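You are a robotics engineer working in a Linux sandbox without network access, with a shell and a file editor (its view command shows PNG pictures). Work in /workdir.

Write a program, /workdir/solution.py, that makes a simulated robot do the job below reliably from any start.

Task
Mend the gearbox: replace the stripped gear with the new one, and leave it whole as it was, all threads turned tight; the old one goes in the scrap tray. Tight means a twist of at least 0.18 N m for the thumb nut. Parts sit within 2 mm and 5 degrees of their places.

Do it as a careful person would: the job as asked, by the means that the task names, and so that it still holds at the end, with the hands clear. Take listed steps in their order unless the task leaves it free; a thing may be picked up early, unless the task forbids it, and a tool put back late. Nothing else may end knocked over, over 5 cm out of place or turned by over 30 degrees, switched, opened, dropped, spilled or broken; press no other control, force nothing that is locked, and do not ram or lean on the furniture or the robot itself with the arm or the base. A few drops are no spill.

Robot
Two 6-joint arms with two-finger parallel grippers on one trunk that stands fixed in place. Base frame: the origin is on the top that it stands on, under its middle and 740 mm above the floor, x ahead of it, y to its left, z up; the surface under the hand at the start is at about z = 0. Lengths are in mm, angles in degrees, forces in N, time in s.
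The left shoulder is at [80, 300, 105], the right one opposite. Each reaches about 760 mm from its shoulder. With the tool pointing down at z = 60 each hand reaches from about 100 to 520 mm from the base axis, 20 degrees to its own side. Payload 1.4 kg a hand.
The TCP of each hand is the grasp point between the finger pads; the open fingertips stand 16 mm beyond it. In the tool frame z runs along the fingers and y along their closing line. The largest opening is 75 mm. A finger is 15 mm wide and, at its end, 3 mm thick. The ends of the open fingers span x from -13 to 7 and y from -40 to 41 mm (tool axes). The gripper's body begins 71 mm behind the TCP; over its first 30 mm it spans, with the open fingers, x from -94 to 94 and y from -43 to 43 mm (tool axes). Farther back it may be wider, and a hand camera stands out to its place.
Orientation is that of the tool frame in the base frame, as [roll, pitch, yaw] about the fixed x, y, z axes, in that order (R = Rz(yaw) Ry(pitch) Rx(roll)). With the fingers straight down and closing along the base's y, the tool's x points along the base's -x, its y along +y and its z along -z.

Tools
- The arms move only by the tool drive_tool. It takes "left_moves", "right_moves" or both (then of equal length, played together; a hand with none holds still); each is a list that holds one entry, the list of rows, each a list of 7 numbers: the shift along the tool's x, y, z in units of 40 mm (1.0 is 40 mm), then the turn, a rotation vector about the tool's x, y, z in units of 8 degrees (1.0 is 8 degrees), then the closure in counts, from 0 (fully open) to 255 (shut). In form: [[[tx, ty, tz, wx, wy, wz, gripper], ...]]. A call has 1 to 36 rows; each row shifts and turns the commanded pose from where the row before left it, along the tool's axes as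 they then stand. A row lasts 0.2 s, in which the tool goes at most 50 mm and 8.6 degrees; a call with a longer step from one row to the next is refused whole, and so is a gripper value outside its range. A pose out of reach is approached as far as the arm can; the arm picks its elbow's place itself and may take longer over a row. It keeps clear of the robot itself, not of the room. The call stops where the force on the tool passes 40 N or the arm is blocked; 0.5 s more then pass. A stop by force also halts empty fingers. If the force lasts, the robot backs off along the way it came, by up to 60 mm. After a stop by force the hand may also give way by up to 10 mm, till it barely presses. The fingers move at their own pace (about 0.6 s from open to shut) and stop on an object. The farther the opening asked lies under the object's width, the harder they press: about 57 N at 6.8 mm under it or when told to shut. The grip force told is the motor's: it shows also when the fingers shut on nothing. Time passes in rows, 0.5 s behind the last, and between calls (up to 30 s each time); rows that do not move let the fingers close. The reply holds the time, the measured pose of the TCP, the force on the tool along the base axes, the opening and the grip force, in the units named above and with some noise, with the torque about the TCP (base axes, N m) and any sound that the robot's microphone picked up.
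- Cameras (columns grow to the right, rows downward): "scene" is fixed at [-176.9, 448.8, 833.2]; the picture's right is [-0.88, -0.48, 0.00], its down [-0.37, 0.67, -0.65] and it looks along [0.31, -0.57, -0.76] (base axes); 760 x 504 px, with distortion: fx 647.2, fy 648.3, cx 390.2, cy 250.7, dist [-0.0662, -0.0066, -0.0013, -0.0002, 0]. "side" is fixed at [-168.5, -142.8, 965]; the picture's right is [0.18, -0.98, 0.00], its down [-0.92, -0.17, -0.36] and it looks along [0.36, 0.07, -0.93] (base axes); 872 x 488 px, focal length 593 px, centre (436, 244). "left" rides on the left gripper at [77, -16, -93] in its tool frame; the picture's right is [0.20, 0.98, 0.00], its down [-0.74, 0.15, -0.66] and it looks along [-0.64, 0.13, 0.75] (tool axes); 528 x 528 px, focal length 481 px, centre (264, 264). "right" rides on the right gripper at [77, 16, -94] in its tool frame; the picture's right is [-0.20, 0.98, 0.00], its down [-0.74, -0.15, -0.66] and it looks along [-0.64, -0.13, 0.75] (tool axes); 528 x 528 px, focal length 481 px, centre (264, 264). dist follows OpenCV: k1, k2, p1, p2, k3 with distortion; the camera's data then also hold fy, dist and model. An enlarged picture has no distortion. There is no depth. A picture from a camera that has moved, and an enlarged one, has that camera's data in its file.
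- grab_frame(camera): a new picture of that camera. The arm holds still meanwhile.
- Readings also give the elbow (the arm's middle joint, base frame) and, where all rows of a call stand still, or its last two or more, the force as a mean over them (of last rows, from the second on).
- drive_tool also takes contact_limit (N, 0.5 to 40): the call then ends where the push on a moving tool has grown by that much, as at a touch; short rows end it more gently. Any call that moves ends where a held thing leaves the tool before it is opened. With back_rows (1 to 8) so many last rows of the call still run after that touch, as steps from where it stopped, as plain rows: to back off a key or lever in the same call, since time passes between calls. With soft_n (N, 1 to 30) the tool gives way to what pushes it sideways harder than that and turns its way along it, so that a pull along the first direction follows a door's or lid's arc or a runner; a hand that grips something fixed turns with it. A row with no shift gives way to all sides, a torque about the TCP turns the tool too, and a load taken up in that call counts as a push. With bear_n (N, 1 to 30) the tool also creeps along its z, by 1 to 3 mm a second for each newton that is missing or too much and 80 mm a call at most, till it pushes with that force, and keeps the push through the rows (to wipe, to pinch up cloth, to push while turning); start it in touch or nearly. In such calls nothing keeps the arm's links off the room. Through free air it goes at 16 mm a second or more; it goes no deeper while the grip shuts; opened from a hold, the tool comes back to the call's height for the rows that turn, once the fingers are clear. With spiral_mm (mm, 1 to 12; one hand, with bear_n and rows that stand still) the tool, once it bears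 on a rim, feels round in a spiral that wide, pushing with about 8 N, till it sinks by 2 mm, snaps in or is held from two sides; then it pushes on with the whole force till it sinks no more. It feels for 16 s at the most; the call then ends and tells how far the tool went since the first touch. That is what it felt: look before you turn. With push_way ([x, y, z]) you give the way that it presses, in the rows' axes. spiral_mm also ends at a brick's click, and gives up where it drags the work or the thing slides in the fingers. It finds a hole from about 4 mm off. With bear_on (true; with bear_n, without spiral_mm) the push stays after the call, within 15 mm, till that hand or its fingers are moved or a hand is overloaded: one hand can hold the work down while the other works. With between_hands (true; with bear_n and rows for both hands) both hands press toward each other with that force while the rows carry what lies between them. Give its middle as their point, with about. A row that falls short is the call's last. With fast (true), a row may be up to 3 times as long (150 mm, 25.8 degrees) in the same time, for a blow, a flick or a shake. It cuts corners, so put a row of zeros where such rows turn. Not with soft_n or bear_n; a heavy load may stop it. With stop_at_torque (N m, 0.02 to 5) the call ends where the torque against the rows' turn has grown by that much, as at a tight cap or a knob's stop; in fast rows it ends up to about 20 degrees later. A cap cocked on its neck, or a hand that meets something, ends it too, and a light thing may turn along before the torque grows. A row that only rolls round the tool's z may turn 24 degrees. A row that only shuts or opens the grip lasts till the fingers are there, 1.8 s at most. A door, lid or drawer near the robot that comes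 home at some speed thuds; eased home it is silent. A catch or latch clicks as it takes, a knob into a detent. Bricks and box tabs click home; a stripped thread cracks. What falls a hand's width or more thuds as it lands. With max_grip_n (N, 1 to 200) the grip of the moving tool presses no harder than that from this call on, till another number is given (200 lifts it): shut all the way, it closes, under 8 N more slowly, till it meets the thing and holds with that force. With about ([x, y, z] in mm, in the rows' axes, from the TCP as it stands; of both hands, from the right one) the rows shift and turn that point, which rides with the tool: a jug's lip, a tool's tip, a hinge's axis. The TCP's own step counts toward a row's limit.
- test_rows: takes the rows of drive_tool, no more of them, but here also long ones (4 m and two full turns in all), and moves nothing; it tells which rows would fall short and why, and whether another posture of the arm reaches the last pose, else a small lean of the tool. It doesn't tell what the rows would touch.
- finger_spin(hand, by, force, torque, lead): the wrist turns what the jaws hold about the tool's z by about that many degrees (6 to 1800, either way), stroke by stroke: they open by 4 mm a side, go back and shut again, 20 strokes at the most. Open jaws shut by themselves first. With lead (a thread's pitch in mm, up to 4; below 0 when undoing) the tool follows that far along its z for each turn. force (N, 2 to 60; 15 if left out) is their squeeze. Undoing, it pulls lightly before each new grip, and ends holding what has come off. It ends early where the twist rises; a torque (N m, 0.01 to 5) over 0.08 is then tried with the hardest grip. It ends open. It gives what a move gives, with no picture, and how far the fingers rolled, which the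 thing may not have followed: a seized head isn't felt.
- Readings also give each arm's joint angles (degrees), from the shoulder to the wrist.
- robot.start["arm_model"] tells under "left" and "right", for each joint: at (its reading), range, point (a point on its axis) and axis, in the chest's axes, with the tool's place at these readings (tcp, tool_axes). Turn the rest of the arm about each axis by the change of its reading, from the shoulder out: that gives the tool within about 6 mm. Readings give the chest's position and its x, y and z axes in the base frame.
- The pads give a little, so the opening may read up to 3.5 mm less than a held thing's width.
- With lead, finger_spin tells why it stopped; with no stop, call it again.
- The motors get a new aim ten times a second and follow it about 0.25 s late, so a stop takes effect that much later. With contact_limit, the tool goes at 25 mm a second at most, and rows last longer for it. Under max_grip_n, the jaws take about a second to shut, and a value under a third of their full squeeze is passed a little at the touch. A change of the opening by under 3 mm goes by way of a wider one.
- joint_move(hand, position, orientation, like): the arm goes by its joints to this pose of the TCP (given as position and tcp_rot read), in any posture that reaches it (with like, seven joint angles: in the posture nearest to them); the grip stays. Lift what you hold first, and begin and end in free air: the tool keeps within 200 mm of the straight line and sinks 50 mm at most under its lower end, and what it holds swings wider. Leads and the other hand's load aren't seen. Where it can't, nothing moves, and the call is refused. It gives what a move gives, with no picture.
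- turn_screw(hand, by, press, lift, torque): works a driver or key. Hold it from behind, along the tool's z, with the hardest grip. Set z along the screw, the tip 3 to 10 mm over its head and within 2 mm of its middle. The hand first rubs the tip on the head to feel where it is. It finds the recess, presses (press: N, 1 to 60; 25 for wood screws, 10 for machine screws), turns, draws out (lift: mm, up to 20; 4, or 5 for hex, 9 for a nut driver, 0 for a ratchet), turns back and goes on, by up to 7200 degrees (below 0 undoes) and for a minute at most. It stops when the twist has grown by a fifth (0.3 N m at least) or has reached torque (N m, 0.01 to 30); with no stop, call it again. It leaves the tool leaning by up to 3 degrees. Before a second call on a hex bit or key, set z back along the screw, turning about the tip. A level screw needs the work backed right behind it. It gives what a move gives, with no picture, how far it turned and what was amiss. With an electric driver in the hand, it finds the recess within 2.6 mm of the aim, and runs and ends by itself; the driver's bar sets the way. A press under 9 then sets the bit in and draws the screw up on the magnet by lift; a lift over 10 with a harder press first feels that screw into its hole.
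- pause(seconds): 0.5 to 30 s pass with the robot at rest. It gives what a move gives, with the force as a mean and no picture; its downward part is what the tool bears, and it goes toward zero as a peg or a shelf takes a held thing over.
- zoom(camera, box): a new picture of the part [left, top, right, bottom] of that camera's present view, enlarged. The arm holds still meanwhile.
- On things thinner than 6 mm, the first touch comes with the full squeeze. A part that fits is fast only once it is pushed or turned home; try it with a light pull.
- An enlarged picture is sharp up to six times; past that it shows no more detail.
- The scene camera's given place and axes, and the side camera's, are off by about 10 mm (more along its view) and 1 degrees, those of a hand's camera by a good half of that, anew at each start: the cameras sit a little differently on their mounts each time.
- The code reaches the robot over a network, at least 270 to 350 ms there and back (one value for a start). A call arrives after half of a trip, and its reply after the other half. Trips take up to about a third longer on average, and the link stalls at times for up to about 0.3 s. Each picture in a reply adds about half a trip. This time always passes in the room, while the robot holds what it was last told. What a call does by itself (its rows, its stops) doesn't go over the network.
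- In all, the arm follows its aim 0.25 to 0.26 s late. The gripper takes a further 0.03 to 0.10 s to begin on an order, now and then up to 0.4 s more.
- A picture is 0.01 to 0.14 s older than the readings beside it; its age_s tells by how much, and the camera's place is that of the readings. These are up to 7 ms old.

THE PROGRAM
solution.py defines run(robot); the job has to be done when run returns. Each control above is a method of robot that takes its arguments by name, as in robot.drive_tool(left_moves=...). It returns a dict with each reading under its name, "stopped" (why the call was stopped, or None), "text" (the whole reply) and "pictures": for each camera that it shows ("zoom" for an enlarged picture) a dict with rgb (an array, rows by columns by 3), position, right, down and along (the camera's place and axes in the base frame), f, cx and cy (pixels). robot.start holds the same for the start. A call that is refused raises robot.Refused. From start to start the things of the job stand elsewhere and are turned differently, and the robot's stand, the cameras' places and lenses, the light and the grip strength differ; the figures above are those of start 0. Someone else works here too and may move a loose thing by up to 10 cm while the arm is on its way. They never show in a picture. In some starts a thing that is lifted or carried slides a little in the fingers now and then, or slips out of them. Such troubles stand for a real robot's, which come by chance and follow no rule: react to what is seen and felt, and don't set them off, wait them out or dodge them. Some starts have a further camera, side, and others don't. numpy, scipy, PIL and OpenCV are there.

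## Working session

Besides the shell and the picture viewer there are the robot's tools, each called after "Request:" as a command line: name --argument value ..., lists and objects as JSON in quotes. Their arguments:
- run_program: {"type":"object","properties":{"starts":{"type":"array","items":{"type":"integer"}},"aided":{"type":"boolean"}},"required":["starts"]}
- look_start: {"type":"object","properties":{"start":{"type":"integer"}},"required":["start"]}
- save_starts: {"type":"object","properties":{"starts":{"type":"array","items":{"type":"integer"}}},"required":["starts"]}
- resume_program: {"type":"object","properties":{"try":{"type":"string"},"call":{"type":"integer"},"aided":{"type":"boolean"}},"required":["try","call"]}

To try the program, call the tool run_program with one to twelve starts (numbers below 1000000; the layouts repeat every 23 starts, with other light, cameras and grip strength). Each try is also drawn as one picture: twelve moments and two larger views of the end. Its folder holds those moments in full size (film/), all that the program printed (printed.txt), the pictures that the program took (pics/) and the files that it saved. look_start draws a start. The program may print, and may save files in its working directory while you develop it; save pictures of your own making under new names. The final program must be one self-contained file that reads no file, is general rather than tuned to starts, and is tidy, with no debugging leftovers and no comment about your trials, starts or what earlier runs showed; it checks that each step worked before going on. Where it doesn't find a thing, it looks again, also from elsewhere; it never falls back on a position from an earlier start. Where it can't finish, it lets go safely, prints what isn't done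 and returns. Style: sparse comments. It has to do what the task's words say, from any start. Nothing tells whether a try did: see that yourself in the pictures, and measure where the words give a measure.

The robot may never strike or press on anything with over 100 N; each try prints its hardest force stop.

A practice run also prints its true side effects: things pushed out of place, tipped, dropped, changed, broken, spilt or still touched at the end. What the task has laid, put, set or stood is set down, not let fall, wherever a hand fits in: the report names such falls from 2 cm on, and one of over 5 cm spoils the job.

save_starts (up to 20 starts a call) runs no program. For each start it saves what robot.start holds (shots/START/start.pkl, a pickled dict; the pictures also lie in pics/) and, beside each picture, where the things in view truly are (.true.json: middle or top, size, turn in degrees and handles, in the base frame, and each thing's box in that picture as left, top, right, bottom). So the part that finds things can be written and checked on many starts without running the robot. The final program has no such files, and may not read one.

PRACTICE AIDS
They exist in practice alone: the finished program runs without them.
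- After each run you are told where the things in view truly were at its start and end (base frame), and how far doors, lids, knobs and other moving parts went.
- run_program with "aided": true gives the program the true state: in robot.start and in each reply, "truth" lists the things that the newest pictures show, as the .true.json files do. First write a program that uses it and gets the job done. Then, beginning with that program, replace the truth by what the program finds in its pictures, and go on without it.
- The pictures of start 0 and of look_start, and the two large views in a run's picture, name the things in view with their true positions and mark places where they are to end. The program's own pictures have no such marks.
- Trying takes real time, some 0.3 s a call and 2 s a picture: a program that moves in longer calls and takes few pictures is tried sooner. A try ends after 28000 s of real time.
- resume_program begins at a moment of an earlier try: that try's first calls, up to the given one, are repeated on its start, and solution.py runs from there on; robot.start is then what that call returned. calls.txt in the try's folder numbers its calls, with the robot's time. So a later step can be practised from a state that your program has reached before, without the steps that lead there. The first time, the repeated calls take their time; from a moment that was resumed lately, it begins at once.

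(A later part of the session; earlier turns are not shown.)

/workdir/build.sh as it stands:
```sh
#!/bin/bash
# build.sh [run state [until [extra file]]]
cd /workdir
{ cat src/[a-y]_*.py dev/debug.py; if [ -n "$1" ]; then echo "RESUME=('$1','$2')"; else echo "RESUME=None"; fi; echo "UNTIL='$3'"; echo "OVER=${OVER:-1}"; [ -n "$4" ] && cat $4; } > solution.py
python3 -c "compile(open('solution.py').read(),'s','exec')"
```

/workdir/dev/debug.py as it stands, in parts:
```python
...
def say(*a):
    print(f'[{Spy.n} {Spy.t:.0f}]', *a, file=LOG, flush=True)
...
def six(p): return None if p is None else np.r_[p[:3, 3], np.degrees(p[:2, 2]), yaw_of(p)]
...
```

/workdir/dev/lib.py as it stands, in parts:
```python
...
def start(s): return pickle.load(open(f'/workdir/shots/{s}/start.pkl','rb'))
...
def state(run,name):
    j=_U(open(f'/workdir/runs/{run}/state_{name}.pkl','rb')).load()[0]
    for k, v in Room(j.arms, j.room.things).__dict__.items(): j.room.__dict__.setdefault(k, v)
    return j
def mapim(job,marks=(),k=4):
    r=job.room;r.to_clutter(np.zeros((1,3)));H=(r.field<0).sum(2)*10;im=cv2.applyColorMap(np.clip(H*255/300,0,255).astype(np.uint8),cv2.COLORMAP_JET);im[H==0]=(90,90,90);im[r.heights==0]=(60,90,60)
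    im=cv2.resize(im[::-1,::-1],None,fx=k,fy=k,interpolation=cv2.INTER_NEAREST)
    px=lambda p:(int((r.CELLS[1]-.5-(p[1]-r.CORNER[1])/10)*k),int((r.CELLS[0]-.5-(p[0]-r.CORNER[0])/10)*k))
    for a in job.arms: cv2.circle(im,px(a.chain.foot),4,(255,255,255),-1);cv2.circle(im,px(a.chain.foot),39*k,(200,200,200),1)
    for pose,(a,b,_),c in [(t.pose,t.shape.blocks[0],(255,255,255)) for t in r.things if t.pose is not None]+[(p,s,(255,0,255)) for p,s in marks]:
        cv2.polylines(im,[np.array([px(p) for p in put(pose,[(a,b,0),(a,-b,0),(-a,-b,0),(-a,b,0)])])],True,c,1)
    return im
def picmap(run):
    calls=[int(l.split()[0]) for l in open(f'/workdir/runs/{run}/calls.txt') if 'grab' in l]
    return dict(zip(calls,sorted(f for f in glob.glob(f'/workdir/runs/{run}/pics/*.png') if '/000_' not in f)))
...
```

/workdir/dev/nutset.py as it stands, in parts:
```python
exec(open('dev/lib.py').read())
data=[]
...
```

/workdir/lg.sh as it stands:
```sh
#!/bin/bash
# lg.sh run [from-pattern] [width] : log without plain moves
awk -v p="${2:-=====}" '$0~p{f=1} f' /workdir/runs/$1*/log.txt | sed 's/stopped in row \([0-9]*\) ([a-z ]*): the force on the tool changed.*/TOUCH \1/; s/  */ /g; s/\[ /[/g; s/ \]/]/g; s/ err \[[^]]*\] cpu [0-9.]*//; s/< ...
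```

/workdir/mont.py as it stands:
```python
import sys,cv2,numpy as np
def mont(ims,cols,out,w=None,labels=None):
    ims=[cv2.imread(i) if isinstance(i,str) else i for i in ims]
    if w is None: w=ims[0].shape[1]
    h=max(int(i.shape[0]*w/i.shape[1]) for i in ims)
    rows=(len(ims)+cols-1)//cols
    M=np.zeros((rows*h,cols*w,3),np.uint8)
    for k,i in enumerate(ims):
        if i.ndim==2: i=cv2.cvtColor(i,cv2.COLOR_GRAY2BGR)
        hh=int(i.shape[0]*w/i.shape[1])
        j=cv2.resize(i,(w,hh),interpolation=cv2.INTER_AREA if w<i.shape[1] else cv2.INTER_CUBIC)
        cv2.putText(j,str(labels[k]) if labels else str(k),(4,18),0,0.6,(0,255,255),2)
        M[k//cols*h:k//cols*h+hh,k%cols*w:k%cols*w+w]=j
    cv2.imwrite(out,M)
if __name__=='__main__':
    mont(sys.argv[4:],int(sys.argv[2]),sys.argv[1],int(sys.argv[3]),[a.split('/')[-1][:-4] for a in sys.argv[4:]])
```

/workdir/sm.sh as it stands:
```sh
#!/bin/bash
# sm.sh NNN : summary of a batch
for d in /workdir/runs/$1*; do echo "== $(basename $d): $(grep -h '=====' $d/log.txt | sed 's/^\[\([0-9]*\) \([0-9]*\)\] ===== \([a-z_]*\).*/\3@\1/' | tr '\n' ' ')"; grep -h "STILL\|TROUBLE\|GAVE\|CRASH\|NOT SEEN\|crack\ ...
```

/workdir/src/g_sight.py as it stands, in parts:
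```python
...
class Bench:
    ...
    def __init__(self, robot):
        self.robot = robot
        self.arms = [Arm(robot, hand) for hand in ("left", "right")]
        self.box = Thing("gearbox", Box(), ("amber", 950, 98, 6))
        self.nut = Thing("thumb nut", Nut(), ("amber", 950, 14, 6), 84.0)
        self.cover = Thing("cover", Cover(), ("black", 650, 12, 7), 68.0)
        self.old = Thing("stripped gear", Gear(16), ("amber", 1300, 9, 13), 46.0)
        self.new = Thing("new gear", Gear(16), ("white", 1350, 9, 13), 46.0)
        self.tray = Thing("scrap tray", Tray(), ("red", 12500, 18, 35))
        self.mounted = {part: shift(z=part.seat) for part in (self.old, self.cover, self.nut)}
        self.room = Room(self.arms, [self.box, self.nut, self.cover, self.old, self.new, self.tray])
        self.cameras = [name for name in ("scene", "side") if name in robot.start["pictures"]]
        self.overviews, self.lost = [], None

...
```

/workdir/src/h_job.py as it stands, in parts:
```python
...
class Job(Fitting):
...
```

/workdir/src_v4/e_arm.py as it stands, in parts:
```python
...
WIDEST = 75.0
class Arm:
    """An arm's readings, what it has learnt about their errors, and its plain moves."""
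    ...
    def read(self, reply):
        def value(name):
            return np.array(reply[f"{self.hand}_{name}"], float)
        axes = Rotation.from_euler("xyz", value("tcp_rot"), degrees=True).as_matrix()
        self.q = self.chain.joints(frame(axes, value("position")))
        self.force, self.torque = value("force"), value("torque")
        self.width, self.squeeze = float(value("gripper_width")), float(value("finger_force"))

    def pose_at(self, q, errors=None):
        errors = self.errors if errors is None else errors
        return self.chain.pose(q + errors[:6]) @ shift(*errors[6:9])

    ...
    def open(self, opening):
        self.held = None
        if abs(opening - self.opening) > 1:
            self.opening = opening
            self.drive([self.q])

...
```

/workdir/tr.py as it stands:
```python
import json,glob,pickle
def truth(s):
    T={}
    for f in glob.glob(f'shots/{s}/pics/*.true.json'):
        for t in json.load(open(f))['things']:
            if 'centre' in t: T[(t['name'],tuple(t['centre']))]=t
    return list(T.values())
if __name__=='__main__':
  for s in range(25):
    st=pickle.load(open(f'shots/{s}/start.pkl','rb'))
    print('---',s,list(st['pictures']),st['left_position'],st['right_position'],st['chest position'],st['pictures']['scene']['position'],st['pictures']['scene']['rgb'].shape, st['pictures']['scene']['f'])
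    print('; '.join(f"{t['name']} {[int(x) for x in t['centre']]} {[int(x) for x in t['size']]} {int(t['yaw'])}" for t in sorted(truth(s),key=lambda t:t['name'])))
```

```bash
cd /workdir && cat > dev/slips.py <<'EOF'
_moves = Arm.moves
_rng = None; _had = set()
def _slippy(s, aims):
    global _rng
    m = _moves(s, aims); names = [f.name for f in traceback.extract_stack()]
    if _rng is None: _rng = np.random.default_rng(int(abs(s.given_mount[:3, 3].sum()) * 1e6) % 100000 + int(s.robot.start['pictures']['scene']['rgb'].sum()))
    if s.held and 'travel' in names and 'drive' in names:
        key = names[names.index('attempt') + 1] if 'attempt' in names else None
        if key not in _had:
            _had.add(key)
            if _rng.random() < 0.55:
                rows = m[f'{s.hand}_moves'][0]; k = int(_rng.integers(len(rows)))
                rows[:] = (rows + [[0] * 7])[:k + 2]
                for r in rows[k:]: r[6] = round(255 * (1 - (s.held.shape.grip_width + 5) / WIDEST))
                say('FORCED', s.held.name, key, k, len(aims), six(inv(JOB.box.pose) @ s.pose_at(aims[k]) @ s.grip)[:3])
    return m
Arm.moves = _slippy
_ji = Job.__init__
def _jinit(s, r):
    global JOB
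    _ji(s, r); JOB = s
Job.__init__ = _jinit
EOF
sed -i 's/STILL\\|TROUBLE/FORCED\\|STILL F\\|TROUBLE/' sm.sh; OVER=0 ./build.sh "" "" "" dev/slips.py
```

```text
(no output)
```

Request:
run_program --starts '[415,416,417,419,423,426,429,434]'

```text
start 415: the program ran to its end; ended at 1100 s after 789 calls; force stops 0; side effects: none; picture: runs/031_start415/film.png
truly, at the start (base frame, mm): wrist gearbox middle [311.0, -164.0, 46.0], turned -91.0 degrees; steel pinion middle [312.0, -129.0, 56.0], turned -76.0 degrees; output gear middle [311.0, -210.0, 56.0], turned -82.0 degrees; new gear middle [133.0, -152.0, 10.0], turned -124.0 degrees; clear cover middle [311.0, -164.0, 76.0], turned -91.0 degrees; thumb nut middle [311.0, -164.0, 93.0], turned -91.0 degrees; stripped gear middle [311.0, -164.0, 56.0], turned -91.0 degrees; scrap tray top [210.0, 180.0, 4.0], turned -90.0 degrees; lid middle [525.0, 240.0, 153.0], turned -80.0 degrees; penetrating oil can middle [525.0, 240.0, 81.0], turned -80.0 degrees; spacer sleeve middle [260.0, 290.0, 15.0], turned -80.0 degrees; leaflet middle [478.0, -80.0, 133.0], turned -86.0 degrees; scrap tray middle [210.0, 180.0, 15.0], turned -90.0 degrees; parts bin middle [525.0, -510.0, 63.0], turned -90.0 degrees
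truly, at the end (base frame, mm): wrist gearbox middle [311.0, -164.0, 46.0], turned -83.0 degrees; steel pinion middle [307.0, -129.0, 56.0], turned -68.0 degrees; output gear middle [317.0, -209.0, 56.0], turned -75.0 degrees; new gear middle [312.0, -164.0, 56.0], turned -105.0 degrees; clear cover middle [311.0, -164.0, 76.0], turned -83.0 degrees; thumb nut middle [311.0, -164.0, 93.0], turned -70.0 degrees; stripped gear middle [212.0, 186.0, 14.0], turned -31.0 degrees; scrap tray top [210.0, 180.0, 4.0], turned -90.0 degrees; spacer sleeve middle [260.0, 290.0, 15.0], turned -80.0 degrees; scrap tray middle [210.0, 180.0, 15.0], turned -90.0 degrees; parts bin middle [525.0, -510.0, 63.0], turned -90.0 degrees; lid middle [525.0, 240.0, 153.0], turned -80.0 degrees; penetrating oil can middle [525.0, 240.0, 81.0], turned -80.0 degrees; leaflet middle [478.0, -80.0, 133.0], turned -86.0 degrees

start 416: the program ran to its end; ended at 304 s after 204 calls; force stops 1, the hardest at 40 N; side effects: none; picture: runs/031_start416/film.png
truly, at the start (base frame, mm): wrist gearbox middle [269.0, -161.0, 46.0], turned -116.0 degrees; steel pinion middle [285.0, -130.0, 56.0], turned -101.0 degrees; output gear middle [249.0, -202.0, 56.0], turned -107.0 degrees; new gear middle [21.0, -167.0, 10.0], turned -23.0 degrees; clear cover middle [269.0, -161.0, 76.0], turned -116.0 degrees; thumb nut middle [269.0, -161.0, 93.0], turned -116.0 degrees; stripped gear middle [269.0, -161.0, 56.0], turned -116.0 degrees; scrap tray top [210.0, 180.0, 4.0], turned -90.0 degrees; lid middle [525.0, 240.0, 153.0], turned -80.0 degrees; penetrating oil can middle [525.0, 240.0, 81.0], turned -80.0 degrees; spacer sleeve middle [260.0, 290.0, 15.0], turned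 -80.0 degrees; leaflet middle [520.0, -112.0, 133.0], turned -83.0 degrees; scrap tray middle [210.0, 180.0, 15.0], turned -90.0 degrees; parts bin middle [525.0, -510.0, 63.0], turned -90.0 degrees
truly, at the end (base frame, mm): wrist gearbox middle [269.0, -161.0, 46.0], turned -116.0 degrees; output gear middle [249.0, -202.0, 56.0], turned -107.0 degrees; new gear middle [21.0, -167.0, 10.0], turned -23.0 degrees; clear cover middle [171.0, -134.0, 8.0], turned -125.0 degrees; thumb nut middle [271.0, -319.0, 9.0], turned -102.0 degrees; stripped gear middle [269.0, -161.0, 56.0], turned -116.0 degrees; scrap tray top [210.0, 180.0, 4.0], turned -90.0 degrees; spacer sleeve middle [260.0, 290.0, 15.0], turned -80.0 degrees; scrap tray middle [210.0, 180.0, 15.0], turned -90.0 degrees; parts bin middle [525.0, -510.0, 63.0], turned -90.0 degrees; lid middle [525.0, 240.0, 153.0], turned -80.0 degrees; penetrating oil can middle [525.0, 240.0, 81.0], turned -80.0 degrees
GAVE UP the right arm met something on its way

start 417: the program ran to its end; ended at 755 s after 511 calls; force stops 0; side effects: none; picture: runs/031_start417/film.png
truly, at the start (base frame, mm): wrist gearbox middle [157.0, 97.0, 46.0], turned -60.0 degrees; steel pinion middle [139.0, 128.0, 56.0], turned -45.0 degrees; output gear middle [180.0, 58.0, 56.0], turned -51.0 degrees; new gear middle [82.0, -162.0, 10.0], turned 87.0 degrees; clear cover middle [157.0, 97.0, 76.0], turned -60.0 degrees; thumb nut middle [157.0, 97.0, 93.0], turned -60.0 degrees; stripped gear middle [157.0, 97.0, 56.0], turned -60.0 degrees; scrap tray top [210.0, 380.0, 4.0], turned -90.0 degrees; parts bin middle [525.0, -310.0, 63.0], turned -90.0 degrees; scrap tray middle [210.0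, 380.0, 15.0], turned -90.0 degrees; spacer sleeve middle [260.0, 490.0, 15.0], turned -80.0 degrees; lid middle [525.0, 440.0, 153.0], turned -80.0 degrees; penetrating oil can middle [525.0, 440.0, 81.0], turned -80.0 degrees; leaflet middle [414.0, 38.0, 133.0], turned -89.0 degrees
truly, at the end (base frame, mm): wrist gearbox middle [157.0, 97.0, 46.0], turned -60.0 degrees; steel pinion middle [140.0, 128.0, 56.0], turned -45.0 degrees; output gear middle [180.0, 58.0, 56.0], turned -51.0 degrees; new gear middle [157.0, 97.0, 56.0], turned -82.0 degrees; clear cover middle [157.0, 98.0, 76.0], turned -60.0 degrees; thumb nut middle [157.0, 97.0, 93.0], turned 35.0 degrees; stripped gear middle [212.0, 382.0, 14.0], turned 130.0 degrees; scrap tray top [210.0, 381.0, 4.0], turned -90.0 degrees; scrap tray middle [210.0, 381.0, 15.0], turned -90.0 degrees; spacer sleeve middle [260.0, 490.0, 15.0], turned -80.0 degrees; lid middle [525.0, 440.0, 153.0], turned -80.0 degrees; penetrating oil can middle [525.0, 440.0, 81.0], turned -80.0 degrees; parts bin middle [525.0, -310.0, 63.0], turned -90.0 degrees; knurled nut middle [245.0, -758.0, 7.0], turned -90.0 degrees; knurled nut middle [245.0, -814.0, 7.0], turned -90.0 degrees; parts bin middle [525.0, -690.0, 63.0], turned -87.0 degrees

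start 419: the program ran to its end; ended at 695 s after 494 calls; force stops 1, the hardest at 40 N; side effects: none; picture: runs/031_start419/film.png
truly, at the start (base frame, mm): wrist gearbox middle [297.0, -442.0, 46.0], turned -92.0 degrees; steel pinion middle [298.0, -407.0, 56.0], turned -77.0 degrees; output gear middle [295.0, -487.0, 56.0], turned -83.0 degrees; new gear middle [78.0, -109.0, 10.0], turned -63.0 degrees; clear cover middle [297.0, -442.0, 76.0], turned -92.0 degrees; thumb nut middle [297.0, -442.0, 93.0], turned -92.0 degrees; stripped gear middle [297.0, -442.0, 56.0], turned -92.0 degrees; scrap tray top [206.0, -81.0, 4.0], turned -92.0 degrees; leaflet middle [456.0, -255.0, 133.0], turned -91.0 degrees; lid middle [525.0, 140.0, 153.0], turned -80.0 degrees; spacer sleeve middle [260.0, 190.0, 15.0], turned -80.0 degrees; penetrating oil can middle [525.0, 140.0, 81.0], turned -80.0 degrees; scrap tray middle [206.0, -81.0, 15.0], turned -92.0 degrees; parts bin middle [525.0, 630.0, 63.0], turned -93.0 degrees; parts bin middle [525.0, -610.0, 63.0], turned -90.0 degrees
truly, at the end (base frame, mm): wrist gearbox middle [297.0, -442.0, 46.0], turned -92.0 degrees; steel pinion middle [298.0, -407.0, 56.0], turned -77.0 degrees; output gear middle [295.0, -487.0, 56.0], turned -83.0 degrees; new gear middle [78.0, -109.0, 10.0], turned -63.0 degrees; clear cover middle [241.0, -460.0, 41.0], turned -92.0 degrees; thumb nut middle [116.0, 28.0, 9.0], turned 77.0 degrees; stripped gear middle [297.0, -442.0, 56.0], turned -92.0 degrees; scrap tray top [206.0, -81.0, 4.0], turned -92.0 degrees; spacer sleeve middle [260.0, 190.0, 15.0], turned -80.0 degrees; leaflet middle [506.0, -247.0, 133.0], turned -78.0 degrees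; scrap tray middle [206.0, -81.0, 15.0], turned -92.0 degrees; parts bin middle [525.0, 630.0, 63.0], turned -93.0 degrees; parts bin middle [533.0, -623.0, 63.0], turned -91.0 degrees; lid middle [525.0, 140.0, 153.0], turned -80.0 degrees; penetrating oil can middle [525.0, 140.0, 81.0], turned -80.0 degrees
GAVE UP no hand gets to the cover

start 423: the program ran to its end; ended at 2727 s after 1989 calls; force stops 0; side effects: none; picture: runs/031_start423/film.png
truly, at the start (base frame, mm): wrist gearbox middle [171.0, -123.0, 46.0], turned -101.0 degrees; steel pinion middle [178.0, -89.0, 56.0], turned -86.0 degrees; output gear middle [162.0, -168.0, 56.0], turned -92.0 degrees; new gear middle [288.0, -278.0, 10.0], turned -74.0 degrees; clear cover middle [171.0, -123.0, 76.0], turned -101.0 degrees; thumb nut middle [171.0, -123.0, 93.0], turned -101.0 degrees; stripped gear middle [171.0, -123.0, 56.0], turned -101.0 degrees; scrap tray top [210.0, 130.0, 4.0], turned -90.0 degrees; lid middle [525.0, 190.0, 153.0], turned -80.0 degrees; penetrating oil can middle [525.0, 190.0, 81.0], turned -80.0 degrees; leaflet middle [520.0, -168.0, 133.0], turned -89.0 degrees; spacer sleeve middle [260.0, 240.0, 15.0], turned -80.0 degrees; scrap tray middle [210.0, 130.0, 15.0], turned -90.0 degrees; parts bin middle [525.0, -560.0, 63.0], turned -90.0 degrees; parts bin middle [525.0, 680.0, 63.0], turned -93.0 degrees
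truly, at the end (base frame, mm): wrist gearbox middle [171.0, -123.0, 46.0], turned -101.0 degrees; steel pinion middle [178.0, -89.0, 56.0], turned -86.0 degrees; output gear middle [162.0, -168.0, 56.0], turned -92.0 degrees; new gear middle [288.0, -278.0, 10.0], turned -74.0 degrees; clear cover middle [310.0, -178.0, 8.0], turned -91.0 degrees; stripped gear middle [188.0, -132.0, 70.0], turned 89.0 degrees; scrap tray top [210.0, 130.0, 4.0], turned -90.0 degrees; spacer sleeve middle [260.0, 240.0, 15.0], turned -80.0 degrees; scrap tray middle [210.0, 130.0, 15.0], turned -90.0 degrees; parts bin middle [525.0, -560.0, 63.0], turned -90.0 degrees; lid middle [525.0, 190.0, 153.0], turned -80.0 degrees; penetrating oil can middle [525.0, 190.0, 81.0], turned -80.0 degrees; leaflet middle [520.0, -168.0, 133.0], turned -89.0 degrees; parts bin middle [525.0, 680.0, 63.0], turned -93.0 degrees
GAVE UP the stripped gear is nowhere to be seen

start 426: the program ran to its end; ended at 741 s after 486 calls; force stops 0; side effects: none; picture: runs/031_start426/film.png
truly, at the start (base frame, mm): wrist gearbox middle [142.0, -23.0, 46.0], turned -122.0 degrees; steel pinion middle [160.0, 7.0, 56.0], turned -107.0 degrees; output gear middle [118.0, -61.0, 56.0], turned -113.0 degrees; new gear middle [3.0, -175.0, 10.0], turned 126.0 degrees; clear cover middle [142.0, -23.0, 76.0], turned -122.0 degrees; thumb nut middle [142.0, -23.0, 93.0], turned -122.0 degrees; stripped gear middle [142.0, -23.0, 56.0], turned -122.0 degrees; scrap tray top [210.0, 180.0, 4.0], turned -90.0 degrees; leaflet middle [495.0, -205.0, 133.0], turned -93.0 degrees; lid middle [525.0, 240.0, 153.0], turned -80.0 degrees; penetrating oil can middle [525.0, 240.0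, 81.0], turned -80.0 degrees; spacer sleeve middle [260.0, 290.0, 15.0], turned -80.0 degrees; scrap tray middle [210.0, 180.0, 15.0], turned -90.0 degrees; parts bin middle [525.0, -510.0, 63.0], turned -90.0 degrees
truly, at the end (base frame, mm): wrist gearbox middle [138.0, -22.0, 46.0], turned -125.0 degrees; steel pinion middle [158.0, 7.0, 56.0], turned -108.0 degrees; output gear middle [112.0, -59.0, 56.0], turned -115.0 degrees; new gear middle [138.0, -22.0, 56.0], turned 100.0 degrees; clear cover middle [138.0, -22.0, 76.0], turned -125.0 degrees; thumb nut middle [138.0, -22.0, 93.0], turned -52.0 degrees; stripped gear middle [209.0, 180.0, 14.0], turned 90.0 degrees; scrap tray top [210.0, 180.0, 4.0], turned -90.0 degrees; spacer sleeve middle [260.0, 290.0, 15.0], turned -80.0 degrees; scrap tray middle [210.0, 180.0, 15.0], turned -90.0 degrees; parts bin middle [525.0, -510.0, 63.0], turned -90.0 degrees; lid middle [525.0, 240.0, 153.0], turned -80.0 degrees; leaflet middle [495.0, -205.0, 133.0], turned -93.0 degrees; penetrating oil can middle [525.0, 240.0, 81.0], turned -80.0 degrees

start 429: the program ran to its end; ended at 429 s after 284 calls; force stops 0; side effects: none; picture: runs/031_start429/film.png
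truly, at the start (base frame, mm): wrist gearbox middle [134.0, 120.0, 46.0], turned -9.0 degrees; steel pinion middle [99.0, 126.0, 56.0], turned 6.0 degrees; output gear middle [179.0, 113.0, 56.0], turned 0.0 degrees; new gear middle [155.0, -113.0, 10.0], turned -144.0 degrees; clear cover middle [134.0, 120.0, 76.0], turned -9.0 degrees; thumb nut middle [134.0, 120.0, 93.0], turned -9.0 degrees; stripped gear middle [134.0, 120.0, 56.0], turned -9.0 degrees; scrap tray top [210.0, 380.0, 4.0], turned -90.0 degrees; lid middle [525.0, 440.0, 153.0], turned -80.0 degrees; parts bin middle [525.0, -310.0, 63.0], turned -90.0 degrees; penetrating oil can middle [525.0, 440.0, 81.0], turned -80.0 degrees; spacer sleeve middle [260.0, 490.0, 15.0], turned -80.0 degrees; scrap tray middle [210.0, 380.0, 15.0], turned -90.0 degrees; leaflet middle [405.0, 98.0, 133.0], turned -84.0 degrees
truly, at the end (base frame, mm): wrist gearbox middle [134.0, 120.0, 46.0], turned -9.0 degrees; steel pinion middle [99.0, 126.0, 56.0], turned 6.0 degrees; output gear middle [179.0, 113.0, 56.0], turned 0.0 degrees; new gear middle [134.0, 120.0, 56.0], turned -77.0 degrees; clear cover middle [133.0, 39.0, 8.0], turned -10.0 degrees; thumb nut middle [156.0, 553.0, 9.0], turned 168.0 degrees; stripped gear middle [205.0, 383.0, 14.0], turned 150.0 degrees; scrap tray top [210.0, 380.0, 4.0], turned -90.0 degrees; scrap tray middle [210.0, 380.0, 15.0], turned -90.0 degrees; spacer sleeve middle [260.0, 490.0, 15.0], turned -80.0 degrees; lid middle [525.0, 440.0, 153.0], turned -80.0 degrees; penetrating oil can middle [525.0, 440.0, 81.0], turned -80.0 degrees; parts bin middle [525.0, -310.0, 63.0], turned -90.0 degrees; knurled nut middle [245.0, -758.0, 7.0], turned -90.0 degrees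; leaflet middle [405.0, 98.0, 133.0], turned -84.0 degrees; knurled nut middle [245.0, -814.0, 7.0], turned -90.0 degrees
GAVE UP no hand gets to the cover

start 434: the program ran to its end; ended at 678 s after 422 calls; force stops 0; side effects: none; picture: runs/031_start434/film.png
truly, at the start (base frame, mm): wrist gearbox middle [188.0, 3.0, 46.0], turned -136.0 degrees; steel pinion middle [213.0, 27.0, 56.0], turned -121.0 degrees; output gear middle [155.0, -29.0, 56.0], turned -127.0 degrees; new gear middle [110.0, -163.0, 10.0], turned 65.0 degrees; clear cover middle [188.0, 3.0, 76.0], turned -136.0 degrees; thumb nut middle [188.0, 3.0, 93.0], turned -136.0 degrees; stripped gear middle [188.0, 3.0, 56.0], turned -136.0 degrees; scrap tray top [210.0, 380.0, 4.0], turned -90.0 degrees; parts bin middle [525.0, -310.0, 63.0], turned -90.0 degrees; scrap tray middle [210.0, 380.0, 15.0], turned -90.0 degrees; lid middle [525.0, 440.0, 153.0], turned -80.0 degrees; leaflet middle [440.0, 67.0, 133.0], turned -103.0 degrees; penetrating oil can middle [525.0, 440.0, 81.0], turned -80.0 degrees; parts bin middle [525.0, -690.0, 63.0], turned -87.0 degrees
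truly, at the end (base frame, mm): wrist gearbox middle [185.0, 5.0, 46.0], turned -138.0 degrees; steel pinion middle [212.0, 28.0, 56.0], turned -123.0 degrees; output gear middle [152.0, -26.0, 56.0], turned -129.0 degrees; new gear middle [185.0, 4.0, 56.0], turned -3.0 degrees; clear cover middle [186.0, 5.0, 76.0], turned -138.0 degrees; thumb nut middle [185.0, 5.0, 93.0], turned -78.0 degrees; stripped gear middle [208.0, 385.0, 14.0], turned -130.0 degrees; scrap tray top [210.0, 380.0, 4.0], turned -90.0 degrees; scrap tray middle [210.0, 380.0, 15.0], turned -90.0 degrees; spacer sleeve middle [260.0, 490.0, 15.0], turned -80.0 degrees; lid middle [525.0, 440.0, 153.0], turned -80.0 degrees; penetrating oil can middle [525.0, 440.0, 81.0], turned -80.0 degrees; parts bin middle [525.0, -310.0, 63.0], turned -90.0 degrees; knurled nut middle [245.0, -758.0, 7.0], turned -90.0 degrees; leaflet middle [440.0, 67.0, 133.0], turned -103.0 degrees; knurled nut middle [245.0, -814.0, 7.0], turned -90.0 degrees
```

```bash
cd /workdir && ./sm.sh 031 22 | grep -v "slipped out of the fingers drive<follow<travel" | tr -s ' '
```

```text
== 031_start415: survey@0 remove_nut@22 remove_cover@347 scrap_old_gear@392 fit_new_gear@455 fit_cover@524 fit_nut@560 check_box@778 check_tray@784 clear_hands@789 end@789 
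[192 279] FORCED thumb nut remove_nut 0 9 [-13.4 -5.8 108.5]
[214 314] TROUBLE Slipped the thumb nut slipped out of the fingers drive<turn_nut<unscrew<remove_nut
[238 349] TROUBLE Slipped the thumb nut slipped out of the fingers drive<turn_nut<unscrew<remove_nut
[261 385] TROUBLE Slipped the thumb nut slipped out of the fingers drive<turn_nut<unscrew<remove_nut
[285 419] TROUBLE Slipped the thumb nut slipped out of the fingers drive<turn_nut<unscrew<remove_nut
[309 454] TROUBLE Slipped the thumb nut slipped out of the fingers drive<turn_nut<unscrew<remove_nut
[363 525] FORCED cover remove_cover 8 28 [122.5 -64.8 106.6]
[420 596] FORCED stripped gear scrap_old_gear 10 13 [-187.5 -135.7 54.4]
[481 671] FORCED new gear fit_new_gear 2 9 [ -33.7 -121.8 72.2]
 W80.2 W80.7 T0.16 T0.18 T0.223 T0.323 
== 031_start416: survey@0 remove_nut@22 remove_cover@139 
[113 187] FORCED thumb nut remove_nut 1 10 [ 25.6 23.4 113.7]
[154 236] FORCED cover remove_cover 1 7 [-21.7 -45.3 107.1]
[162 247] look r cover NOT SEEN 0.42
[171 260] look l cover NOT SEEN 0.42
[182 280] TROUBLE Bumped the right arm was stopped: stopped in row 10 (right hand): the force on the tool passed its limit at 40 N (the read
[185 283] TROUBLE Bumped the right arm met something on its way travel<approach<go<pick_up<fetch<put_aside
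[188 285] TROUBLE Bumped the right arm met something on its way travel<approach<go<pick_up<fetch<put_aside
[191 288] TROUBLE Bumped the right arm met something on its way travel<approach<go<pick_up<fetch<put_aside
[194 290] TROUBLE Bumped the right arm met something on its way travel<approach<go<pick_up<fetch<put_aside
[197 293] TROUBLE Bumped the right arm met something on its way travel<approach<go<pick_up<fetch<put_aside
[200 296] TROUBLE Bumped the right arm met something on its way travel<approach<go<pick_up<fetch<put_aside
[200 296] TROUBLE Trouble the right arm met something on its way attempt
[200 296] GAVE UP the right arm met something on its way
 
== 031_start417: survey@0 remove_nut@22 remove_cover@128 scrap_old_gear@154 fit_new_gear@184 fit_cover@256 fit_nut@340 check_box@500 check_tray@506 clear_hands@511 end@511 
[119 193] FORCED thumb nut remove_nut 4 6 [ 57.4 -80.3 57.3]
[120 196] l travel<approach<go 6 p [ 93.8 -18.7 70.5] F [-0.8 1.6 0. ] Tz 0.01 w 36.6 0.0 heard: thud
[221 344] TROUBLE Moved the new gear was not where it had been pick_up<fetch<fit<fit_new_gear
[273 409] FORCED cover fit_cover 23 36 [-132.2 139.3 123.5]
[345 508] TROUBLE Moved the thumb nut was not where it had been pick_up<fetch<fit_nut
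 W80.1 W91.2 W91.7 T0.13 T0.19 T0.23 T0.293 
== 031_start419: survey@0 remove_nut@22 remove_cover@198 
[214 304] FORCED cover remove_cover 3 8 [ 47.2 -82.7 94.3]
[221 316] look r cover NOT SEEN 0.38
[227 323] look r cover NOT SEEN 0.49
[231 328] look r cover NOT SEEN 0.41
[235 335] look r cover NOT SEEN 0.51
[239 346] look r cover NOT SEEN 0.36
[243 353] look r cover NOT SEEN 0.37
[247 358] look r cover NOT SEEN 0.51
[251 365] look r cover NOT SEEN 0.23
[255 370] look r cover NOT SEEN 0.26
[266 384] look r cover NOT SEEN 0.53
[271 391] TROUBLE Moved the cover was not where it had been pick_up<fetch<put_aside<remove_cover
[276 400] look r cover NOT SEEN 0.57
[281 406] TROUBLE Moved the cover was not where it had been pick_up<fetch<put_aside<remove_cover
[286 415] look r cover NOT SEEN 0.53
[291 422] TROUBLE Moved the cover was not where it had been pick_up<fetch<put_aside<remove_cover
[296 431] look r cover NOT SEEN 0.5
[301 439] TROUBLE Moved the cover was not where it had been pick_up<fetch<put_aside<remove_cover
[306 446] look r cover NOT SEEN 0.59
[311 452] TROUBLE Moved the cover was not where it had been pick_up<fetch<put_aside<remove_cover
[316 461] look r cover NOT SEEN 0.3
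 
== 031_start423: survey@0 remove_nut@22 remove_cover@113 scrap_old_gear@135 
[128 212] FORCED cover remove_cover 2 13 [ 44. 61.8 110.2]
[160 252] FORCED stripped gear scrap_old_gear 0 11 [-24.9 9. 100.5]
[167 262] look r stripped gear NOT SEEN 0.31
[173 268] look r stripped gear NOT SEEN 0.35
[180 278] look l stripped gear NOT SEEN 0.25
[187 290] look r stripped gear NOT SEEN 0.35
[191 294] look r stripped gear NOT SEEN 0.26
[197 301] look r stripped gear NOT SEEN 0.25
[204 310] look l stripped gear NOT SEEN 0.41
[208 314] look l stripped gear NOT SEEN 0.78
[215 325] look r stripped gear NOT SEEN 0.34
[219 329] look r stripped gear NOT SEEN 0.54
[228 339] look l stripped gear NOT SEEN 0.29
[235 350] look r stripped gear NOT SEEN 0.29
[242 361] look l stripped gear NOT SEEN 0.35
[246 365] look l stripped gear NOT SEEN 0.35
[250 370] look l stripped gear NOT SEEN 0.35
[259 383] look r stripped gear NOT SEEN 0.35
[263 389] look r stripped gear NOT SEEN 0.35
[267 397] look r stripped gear NOT SEEN 0.24
 
== 031_start426: survey@0 remove_nut@22 remove_cover@118 scrap_old_gear@140 fit_new_gear@227 fit_cover@271 fit_nut@319 check_box@475 check_tray@481 clear_hands@486 end@486 
[182 301] TROUBLE Moved the stripped gear was not where it had been pick_up<fetch<put_in_tray<scrap_old_gear
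[285 434] FORCED cover fit_cover 5 23 [ 76.1 132.4 90.5]
[286 439] r travel<approach<go 7 p [ 215.7 -153.7 118. ] F [-0.6 -1.4 -1.4] Tz 0.01 w 30.5 0.0 heard: thud
[332 496] FORCED thumb nut fit_nut 1 22 [277.3 259. 52. ]
 W64.8 W80.3 T0.14 T0.123 T0.247 T0.27 T0.313 
== 031_start429: survey@0 remove_nut@22 remove_cover@124 scrap_old_gear@146 fit_new_gear@176 fit_cover@232 
[117 197] FORCED thumb nut remove_nut 24 27 [-87.5 425.4 47.5]
[197 317] TROUBLE Moved the new gear was not where it had been pick_up<fetch<fit<fit_new_gear
[246 372] FORCED cover fit_cover 7 9 [ 11.2 -22.3 102.4]
[257 386] look l cover NOT SEEN 0.35
[263 393] look l cover NOT SEEN 0.45
[267 400] look l cover NOT SEEN 0.45
[271 406] look l cover NOT SEEN 0.35
[275 413] look l cover NOT SEEN 0.37
[280 422] TROUBLE OutOfReach the left hand finds no way there approach<go<pick_up<fetch<fit<fit_cover
[284 429] TROUBLE OutOfReach the right hand finds no way there approach<go<pick_up<fetch<fit<fit_cover
[284 429] TROUBLE OutOfReach no hand gets to the cover fetch<fit<fit_cover
[284 429] TROUBLE OutOfReach the left hand finds no way there approach<go<pick_up<fetch<fit<fit_cover
[284 429] TROUBLE OutOfReach the right hand finds no way there approach<go<pick_up<fetch<fit<fit_cover
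[284 429] TROUBLE OutOfReach no hand gets to the cover fetch<fit<fit_cover
[284 429] TROUBLE OutOfReach the left hand finds no way there approach<go<pick_up<fetch<fit<fit_cover
[284 429] TROUBLE OutOfReach the right hand finds no way there approach<go<pick_up<fetch<fit<fit_cover
[284 429] TROUBLE OutOfReach no hand gets to the cover fetch<fit<fit_cover
[284 429] TROUBLE OutOfReach the left hand finds no way there approach<go<pick_up<fetch<fit<fit_cover
[284 429] TROUBLE OutOfReach the right hand finds no way there approach<go<pick_up<fetch<fit<fit_cover
[284 429] TROUBLE OutOfReach no hand gets to the cover fetch<fit<fit_cover
 W91.3 
== 031_start434: survey@0 remove_nut@27 remove_cover@123 scrap_old_gear@145 fit_new_gear@208 fit_cover@255 fit_nut@286 check_box@411 check_tray@417 clear_hands@422 end@422 
[138 239] FORCED cover remove_cover 11 18 [124.7 256.5 67. ]
[172 285] FORCED stripped gear scrap_old_gear 4 7 [ 14.4 -80.2 72.2]
[223 355] TROUBLE Moved the new gear was not where it had been pick_up<fetch<fit<fit_new_gear
 W80.6 T0.12 T0.12 T0.23 T0.27 T0.283 
```

```bash
cd /workdir && cat > /tmp/v.py <<'EOF'
exec(open('dev/lib.py').read())
ims=[]
for run,cs in [('031_start416',[162,171,178]),('031_start419',[221,235,266]),('031_start423',[167,173]),('031_start429',[257,279]),('031_start415',[197,205])]:
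    pm=picmap(run)
    for c in cs:
        c=min((k for k in pm if k>=c and ('left' in pm[k] or 'right' in pm[k])));im=cv2.resize(cv2.imread(pm[c]),(380,380));cv2.putText(im,f'{run[-3:]} {c}',(5,20),0,.7,(0,0,255),2);ims.append(im)
cv2.imwrite('/tmp/o.png',np.vstack([np.hstack(ims[i:i+4]) for i in (0,4,8)]))
EOF
python3 /tmp/v.py; ./lg.sh 031_start416 "^.17[5-9] " 170 | head -22
```

```text
[175 267] route z 176 173 170 167 164 161 158 154 151 147 144 worst 0.0 cpu 0.1
[177 271] r travel<approach<go 9 p [278.1 -158.6 140.3] F [0. 0.2 0.4] Tz 0.03 w 75.0 0.1
[178 271] not there cover [226.8 -116.6 -6.3 -1.5 0.3 -109.8] 0.35
[178 271] look r cover [567.6 -72.7 47.6 -6.3 -4.5 -111.6] 0.71
[179 275] r open<pick_up<fetch<put_aside 1 p [277.7 -158.1 140.3] F [0.3 -0.9 -0.3] Tz 0.02 w 45.8 0.1
[179 275] ranked r 93 [8.1 8.2 8.7 8.8] [22. 46. 49. 59. 77. -30.] cpu 0.3
[180 275] route z 145 170 195 217 239 234 228 196 163 128 103 worst 4.5 cpu 1.1
[182 280] r travel<approach<go 10 p [531.3 -82.8 149.] F [-2.2 0.2 0.3] Tz 0.0 w 45.8 0.0 stopped in row 10 (right hand): the force on the tool passed its limit at 40 N (
[182 280] TROUBLE Bumped the right arm was stopped: stopped in row 10 (right hand): the force on the tool passed its limit at 40 N (the readings are from after the stop);
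[182 280] ranked r 93 [10.9 11.4 11.5 12.] [22. 46. 49. 59. 77. -30.] cpu 0.2
[183 280] route z 129 103 worst 7.2 cpu 0.2
[185 283] r travel<approach<go 7 contact_limit=12 p [528.6 -82.6 148.1] F [-2.3 -0.4 -0.7] Tz -0.02 w 45.8 0.0 TOUCH 2
[185 283] TROUBLE Bumped the right arm met something on its way travel<approach<go<pick_up<fetch<put_aside
[185 283] ranked r 93 [14.4 14.8 15.3 15.5] [22. 46. 49. 59. 77. -30.] cpu 0.2
[186 283] route z 129 103 worst 10.1 cpu 0.2
[188 285] r travel<approach<go 7 contact_limit=12 p [528.7 -81.8 143.9] F [-0.9 0.1 -0.6] Tz -0.01 w 45.8 0.1 TOUCH 3
[188 285] TROUBLE Bumped the right arm met something on its way travel<approach<go<pick_up<fetch<put_aside
[188 285] ranked r 93 [14.8 15.3 15.4 15.5] [23. 44. 52. 55. 81. -20.] cpu 0.2
[189 285] route z 126 103 worst 9.7 cpu 0.2
[191 288] r travel<approach<go 7 contact_limit=12 p [526.2 -81.1 144.] F [-1.8 -1. -1.1] Tz -0.01 w 45.8 0.1 TOUCH 2
[191 288] TROUBLE Bumped the right arm met something on its way travel<approach<go<pick_up<fetch<put_aside
[191 288] ranked r 93 [14.8 15.3 15.5 15.6] [23. 44. 52. 55. 81. -20.] cpu 0.2
```

View /tmp/o.png

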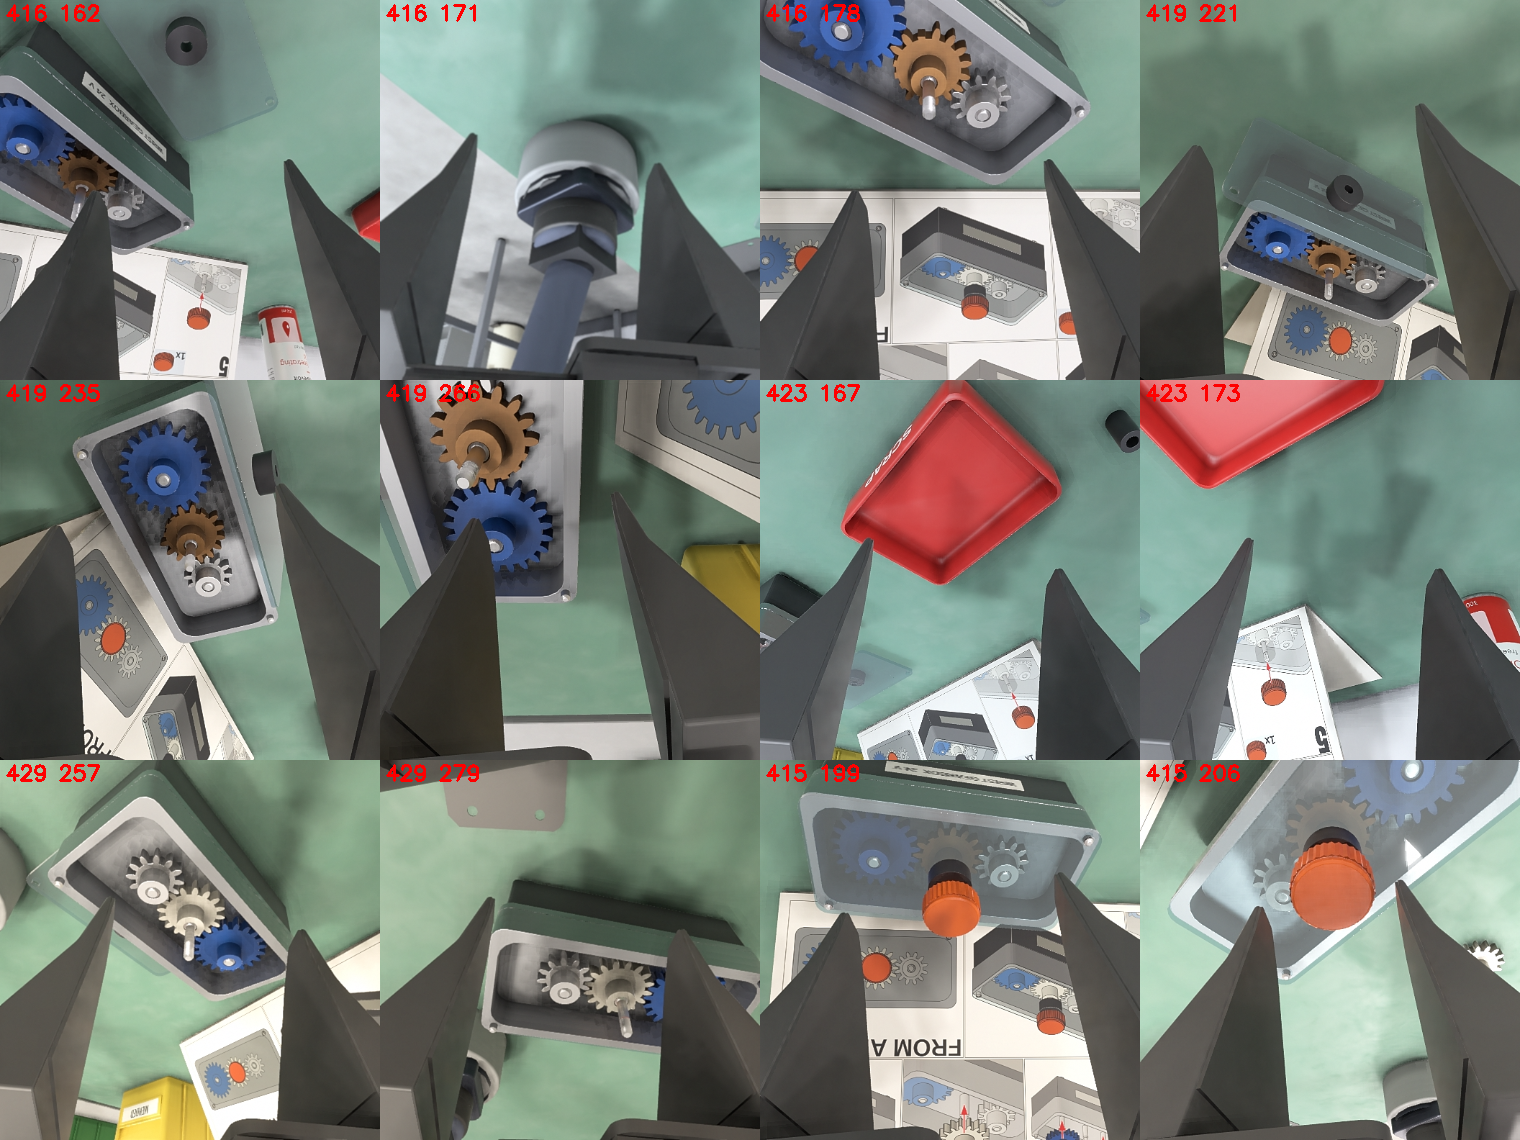

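```bash
cd /workdir && ./lg.sh 031_start415 "^.(21[0-4]) " 150 | grep -v "ranked\|route\|settled" | head -9; ./lg.sh 031_start415 "^.(33[0-9]) " 150 | grep -v "ranked\|route\|settled" | head -9; grep -h "look . cover \[" runs/031_start419/log.txt | sed -n '1,3p;$p' | tr -s ' ' | cut -c1-80;  grep -h "look . cover \[" runs/031_start429/log.txt | tail -1 | tr -s ' '| cut -c1-80; grep -c "NOT SEEN" runs/031_start423/log.txt
```

```text
[210 306] look r gearbox [314.7 -163.9 -0.1 0. -0. -90.7] 0.84
[211 306] look r gearbox [314.8 -164. -0.1 0. -0. -90.7] 0.84
[211 306] seat thumb nut [0.2 -0. 89.4 -0.3 -0. -0.] 0.84
[212 309] r settle<grip_nut 2 p [314.7 -163.8 107.2] F [0.9 0.5 1.2] Tz 0.0 w 47.7 0.1
[213 311] r shut<grip_nut<straddle_nut<unscrew 2 p [314.1 -162.7 106.9] F [1.3 -0.6 0.9] Tz 0.01 w 30.4 53.2
[214 314] r turn_nut<unscrew<remove_nut<attempt 4 fast=True p [302.5 -154.2 106.4] F [-5. 4.3 7.3] Tz -0.03 w 24.6 10.4
[214 314] TROUBLE Slipped the thumb nut slipped out of the fingers drive<turn_nut<unscrew<remove_nut<attempt
[215 315] r open<back_off<attempt 1 p [309.2 -162. 107.1] F [-0.2 0.4 1.2] Tz -0.03 w 36.6 0.0
[216 316] r rise<back_off<attempt 2 p [310.2 -161.5 126.3] F [-1.1 -0.5 -1.2] Tz 0.01 w 36.4 0.0
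[330 483] r turn_nut<unscrew<remove_nut<attempt 4 fast=True p [306.4 -155.6 107.2] F [-3.8 5.3 5.6] Tz -0.42 w 28.1 32.4
[331 485] r feel<comes_off<unscrew 6 contact_limit=5.0 p [305.4 -154.7 107.8] F [-0.3 1.2 0.9] Tz -0.02 w 28.1 32.0 TOUCH 3
[332 486] r feel<comes_off<unscrew 6 contact_limit=7.0 p [305.2 -154.2 107.9] F [0.7 0.1 1.3] Tz 0.0 w 28.0 30.4 TOUCH 3
[333 487] r open<regrip<unscrew<remove_nut 1 p [305. -154.3 107.7] F [0.5 0.9 0.8] Tz 0.02 w 47.6 0.0
[334 489] r regrip<unscrew<remove_nut<attempt 4 fast=True p [315.4 -163.6 107.6] F [0.6 0. 0.7] Tz 0.03 w 47.6 0.1
[335 491] r shut<grip_nut<regrip<unscrew 2 p [314.9 -164.3 107.5] F [-0.2 -0.2 -0.2] Tz -0.04 w 30.8 53.4
[336 493] r turn_nut<unscrew<remove_nut<attempt 4 fast=True p [314.3 -162.1 107.3] F [-0.3 1.5 1.1] Tz 0.0 w 30.8 53.3
[337 495] r feel<comes_off<unscrew 6 contact_limit=5.0 p [314.6 -161.6 114.3] F [-0.8 -0.3 -0.6] Tz 0.03 w 30.8 53.8
[338 496] r feel<draw_up<unscrew 1 contact_limit=9.0 p [313.9 -163.1 116.7] F [-0.3 -0.2 -0.8] Tz -0.02 w 30.8 53.7
[261 376] look r cover [ 315.2 -449.6 53. 0.5 -4. -84.5] 0.57 err [-0.2 0.9 0.1 
[271 391] look r cover [ 293.6 -444. 62.9 -2.5 0.2 -92.3] 0.54 err [-0.2 0.9 0.1
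[281 406] look r cover [ 292.2 -444.1 64.5 2.1 -0.2 -92.1] 0.5 err [-0.2 0.9 0.1
[490 685] look r cover [ 320.8 -405. 12.5 -2.3 0.9 -93.8] 0.54 err [-0.3 -0. 1. 
[279 418] look l cover [ 16.1 240.7 -28.3 2.8 9. -2. ] 0.55 err [ 1.3 0.4 -0.1 -
315
```

```bash
cd /workdir && grep -h "ranked" runs/031_start415/log.txt | awk '{c=substr($1,2)+0} (c>20&&c<30)||(c>190&&c<320)||(c>570&&c<640)' | tr -s ' ' | cut -c1-100; ./lg.sh 031_start415 "^.214 " 400 | head -1; cat > /tmp/v.py <<'EOF'
exec(open('dev/lib.py').read())
j=state('031_start415','remove_nut');a=mapim(j)[100:330,230:560];j=state('031_start415','remove_cover');b=mapim(j)[100:330,230:560]
pm=picmap('031_start415')
f=sorted(glob.glob('runs/031_start415/film/*'));print([os.path.basename(x) for x in f])
ims=[cv2.resize(np.vstack([a,b]),(300,420))]+[cv2.resize(cv2.imread(pm[c]),(420,420)) for c in (206,)]+[cv2.resize(cv2.imread('runs/031_start415/pics/000_scene.png'),(630,420))]
cv2.imwrite('/tmp/o.png',np.hstack(ims))
EOF
python3 /tmp/v.py
```

```text
[23 26] ranked r 39 [4. 4.7 5.3 5.8] [ 37. 5. 99. 75. 90. -73.] cpu 0.3
[195 285] ranked r 262 [0.4 0.4 0.4 0.4] [ 31. -5. 100. 75. 91. 8.] cpu 0.2
[200 292] ranked r 42 [3.6 4.6 5. 5.1] [ 37. 6. 99. 76. 90. -76.] cpu 0.2
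[217 317] ranked r 262 [0.4 0.4 0.4 0.4] [ 31. -5. 100. 75. 91. 8.] cpu 0.3
[222 325] ranked r 42 [4.5 4.5 5.1 5.5] [ 37. 5. 99. 76. 90. -76.] cpu 0.3
[240 352] ranked r 263 [0.4 0.4 0.4 0.4] [ 31. -5. 100. 75. 91. 8.] cpu 0.3
[245 359] ranked r 42 [4.6 5.7 5.8 5.8] [28. 13. 90. 77. 90. -4.] cpu 0.2
[263 388] ranked r 264 [0.4 0.4 0.4 0.4] [ 31. -5. 100. 75. 92. 8.] cpu 0.3
[268 393] ranked r 42 [6. 6.1 6.5 6.7] [22. 10. 93. 76. 90. 40.] cpu 0.2
[287 422] ranked r 263 [0.4 0.4 0.4 0.4] [ 31. -5. 100. 75. 92. 8.] cpu 0.3
[292 427] ranked r 42 [6.1 6.1 6.5 6.8] [22. 10. 93. 76. 90. 40.] cpu 0.3
[311 457] ranked r 263 [0.4 0.4 0.4 0.4] [ 31. -5. 100. 75. 92. 8.] cpu 0.3
[316 462] ranked r 42 [6.1 6.5 6.7 6.9] [ 37. 6. 99. 75. 90. -76.] cpu 0.2
[573 788] ranked r 42 [6. 6.1 6.5 6.5] [ 37. 5. 99. 76. 90. -76.] cpu 0.2
[594 817] ranked r 42 [6.1 6.5 6.7 6.9] [ 37. 6. 98. 76. 90. -75.] cpu 0.2
[214 314] r turn_nut<unscrew<remove_nut<attempt 4 fast=True p [302.5 -154.2 106.4] F [-5. 4.3 7.3] Tz -0.03 w 24.6 10.4
['00_0s.png', '01_46s.png', '02_83s.png', '03_137s.png', '04_214s.png', '05_297s.png', '06_455s.png', '07_562s.png', '08_678s.png', '09_836s.png', '10_977s.png', '11_1100s.png']
```

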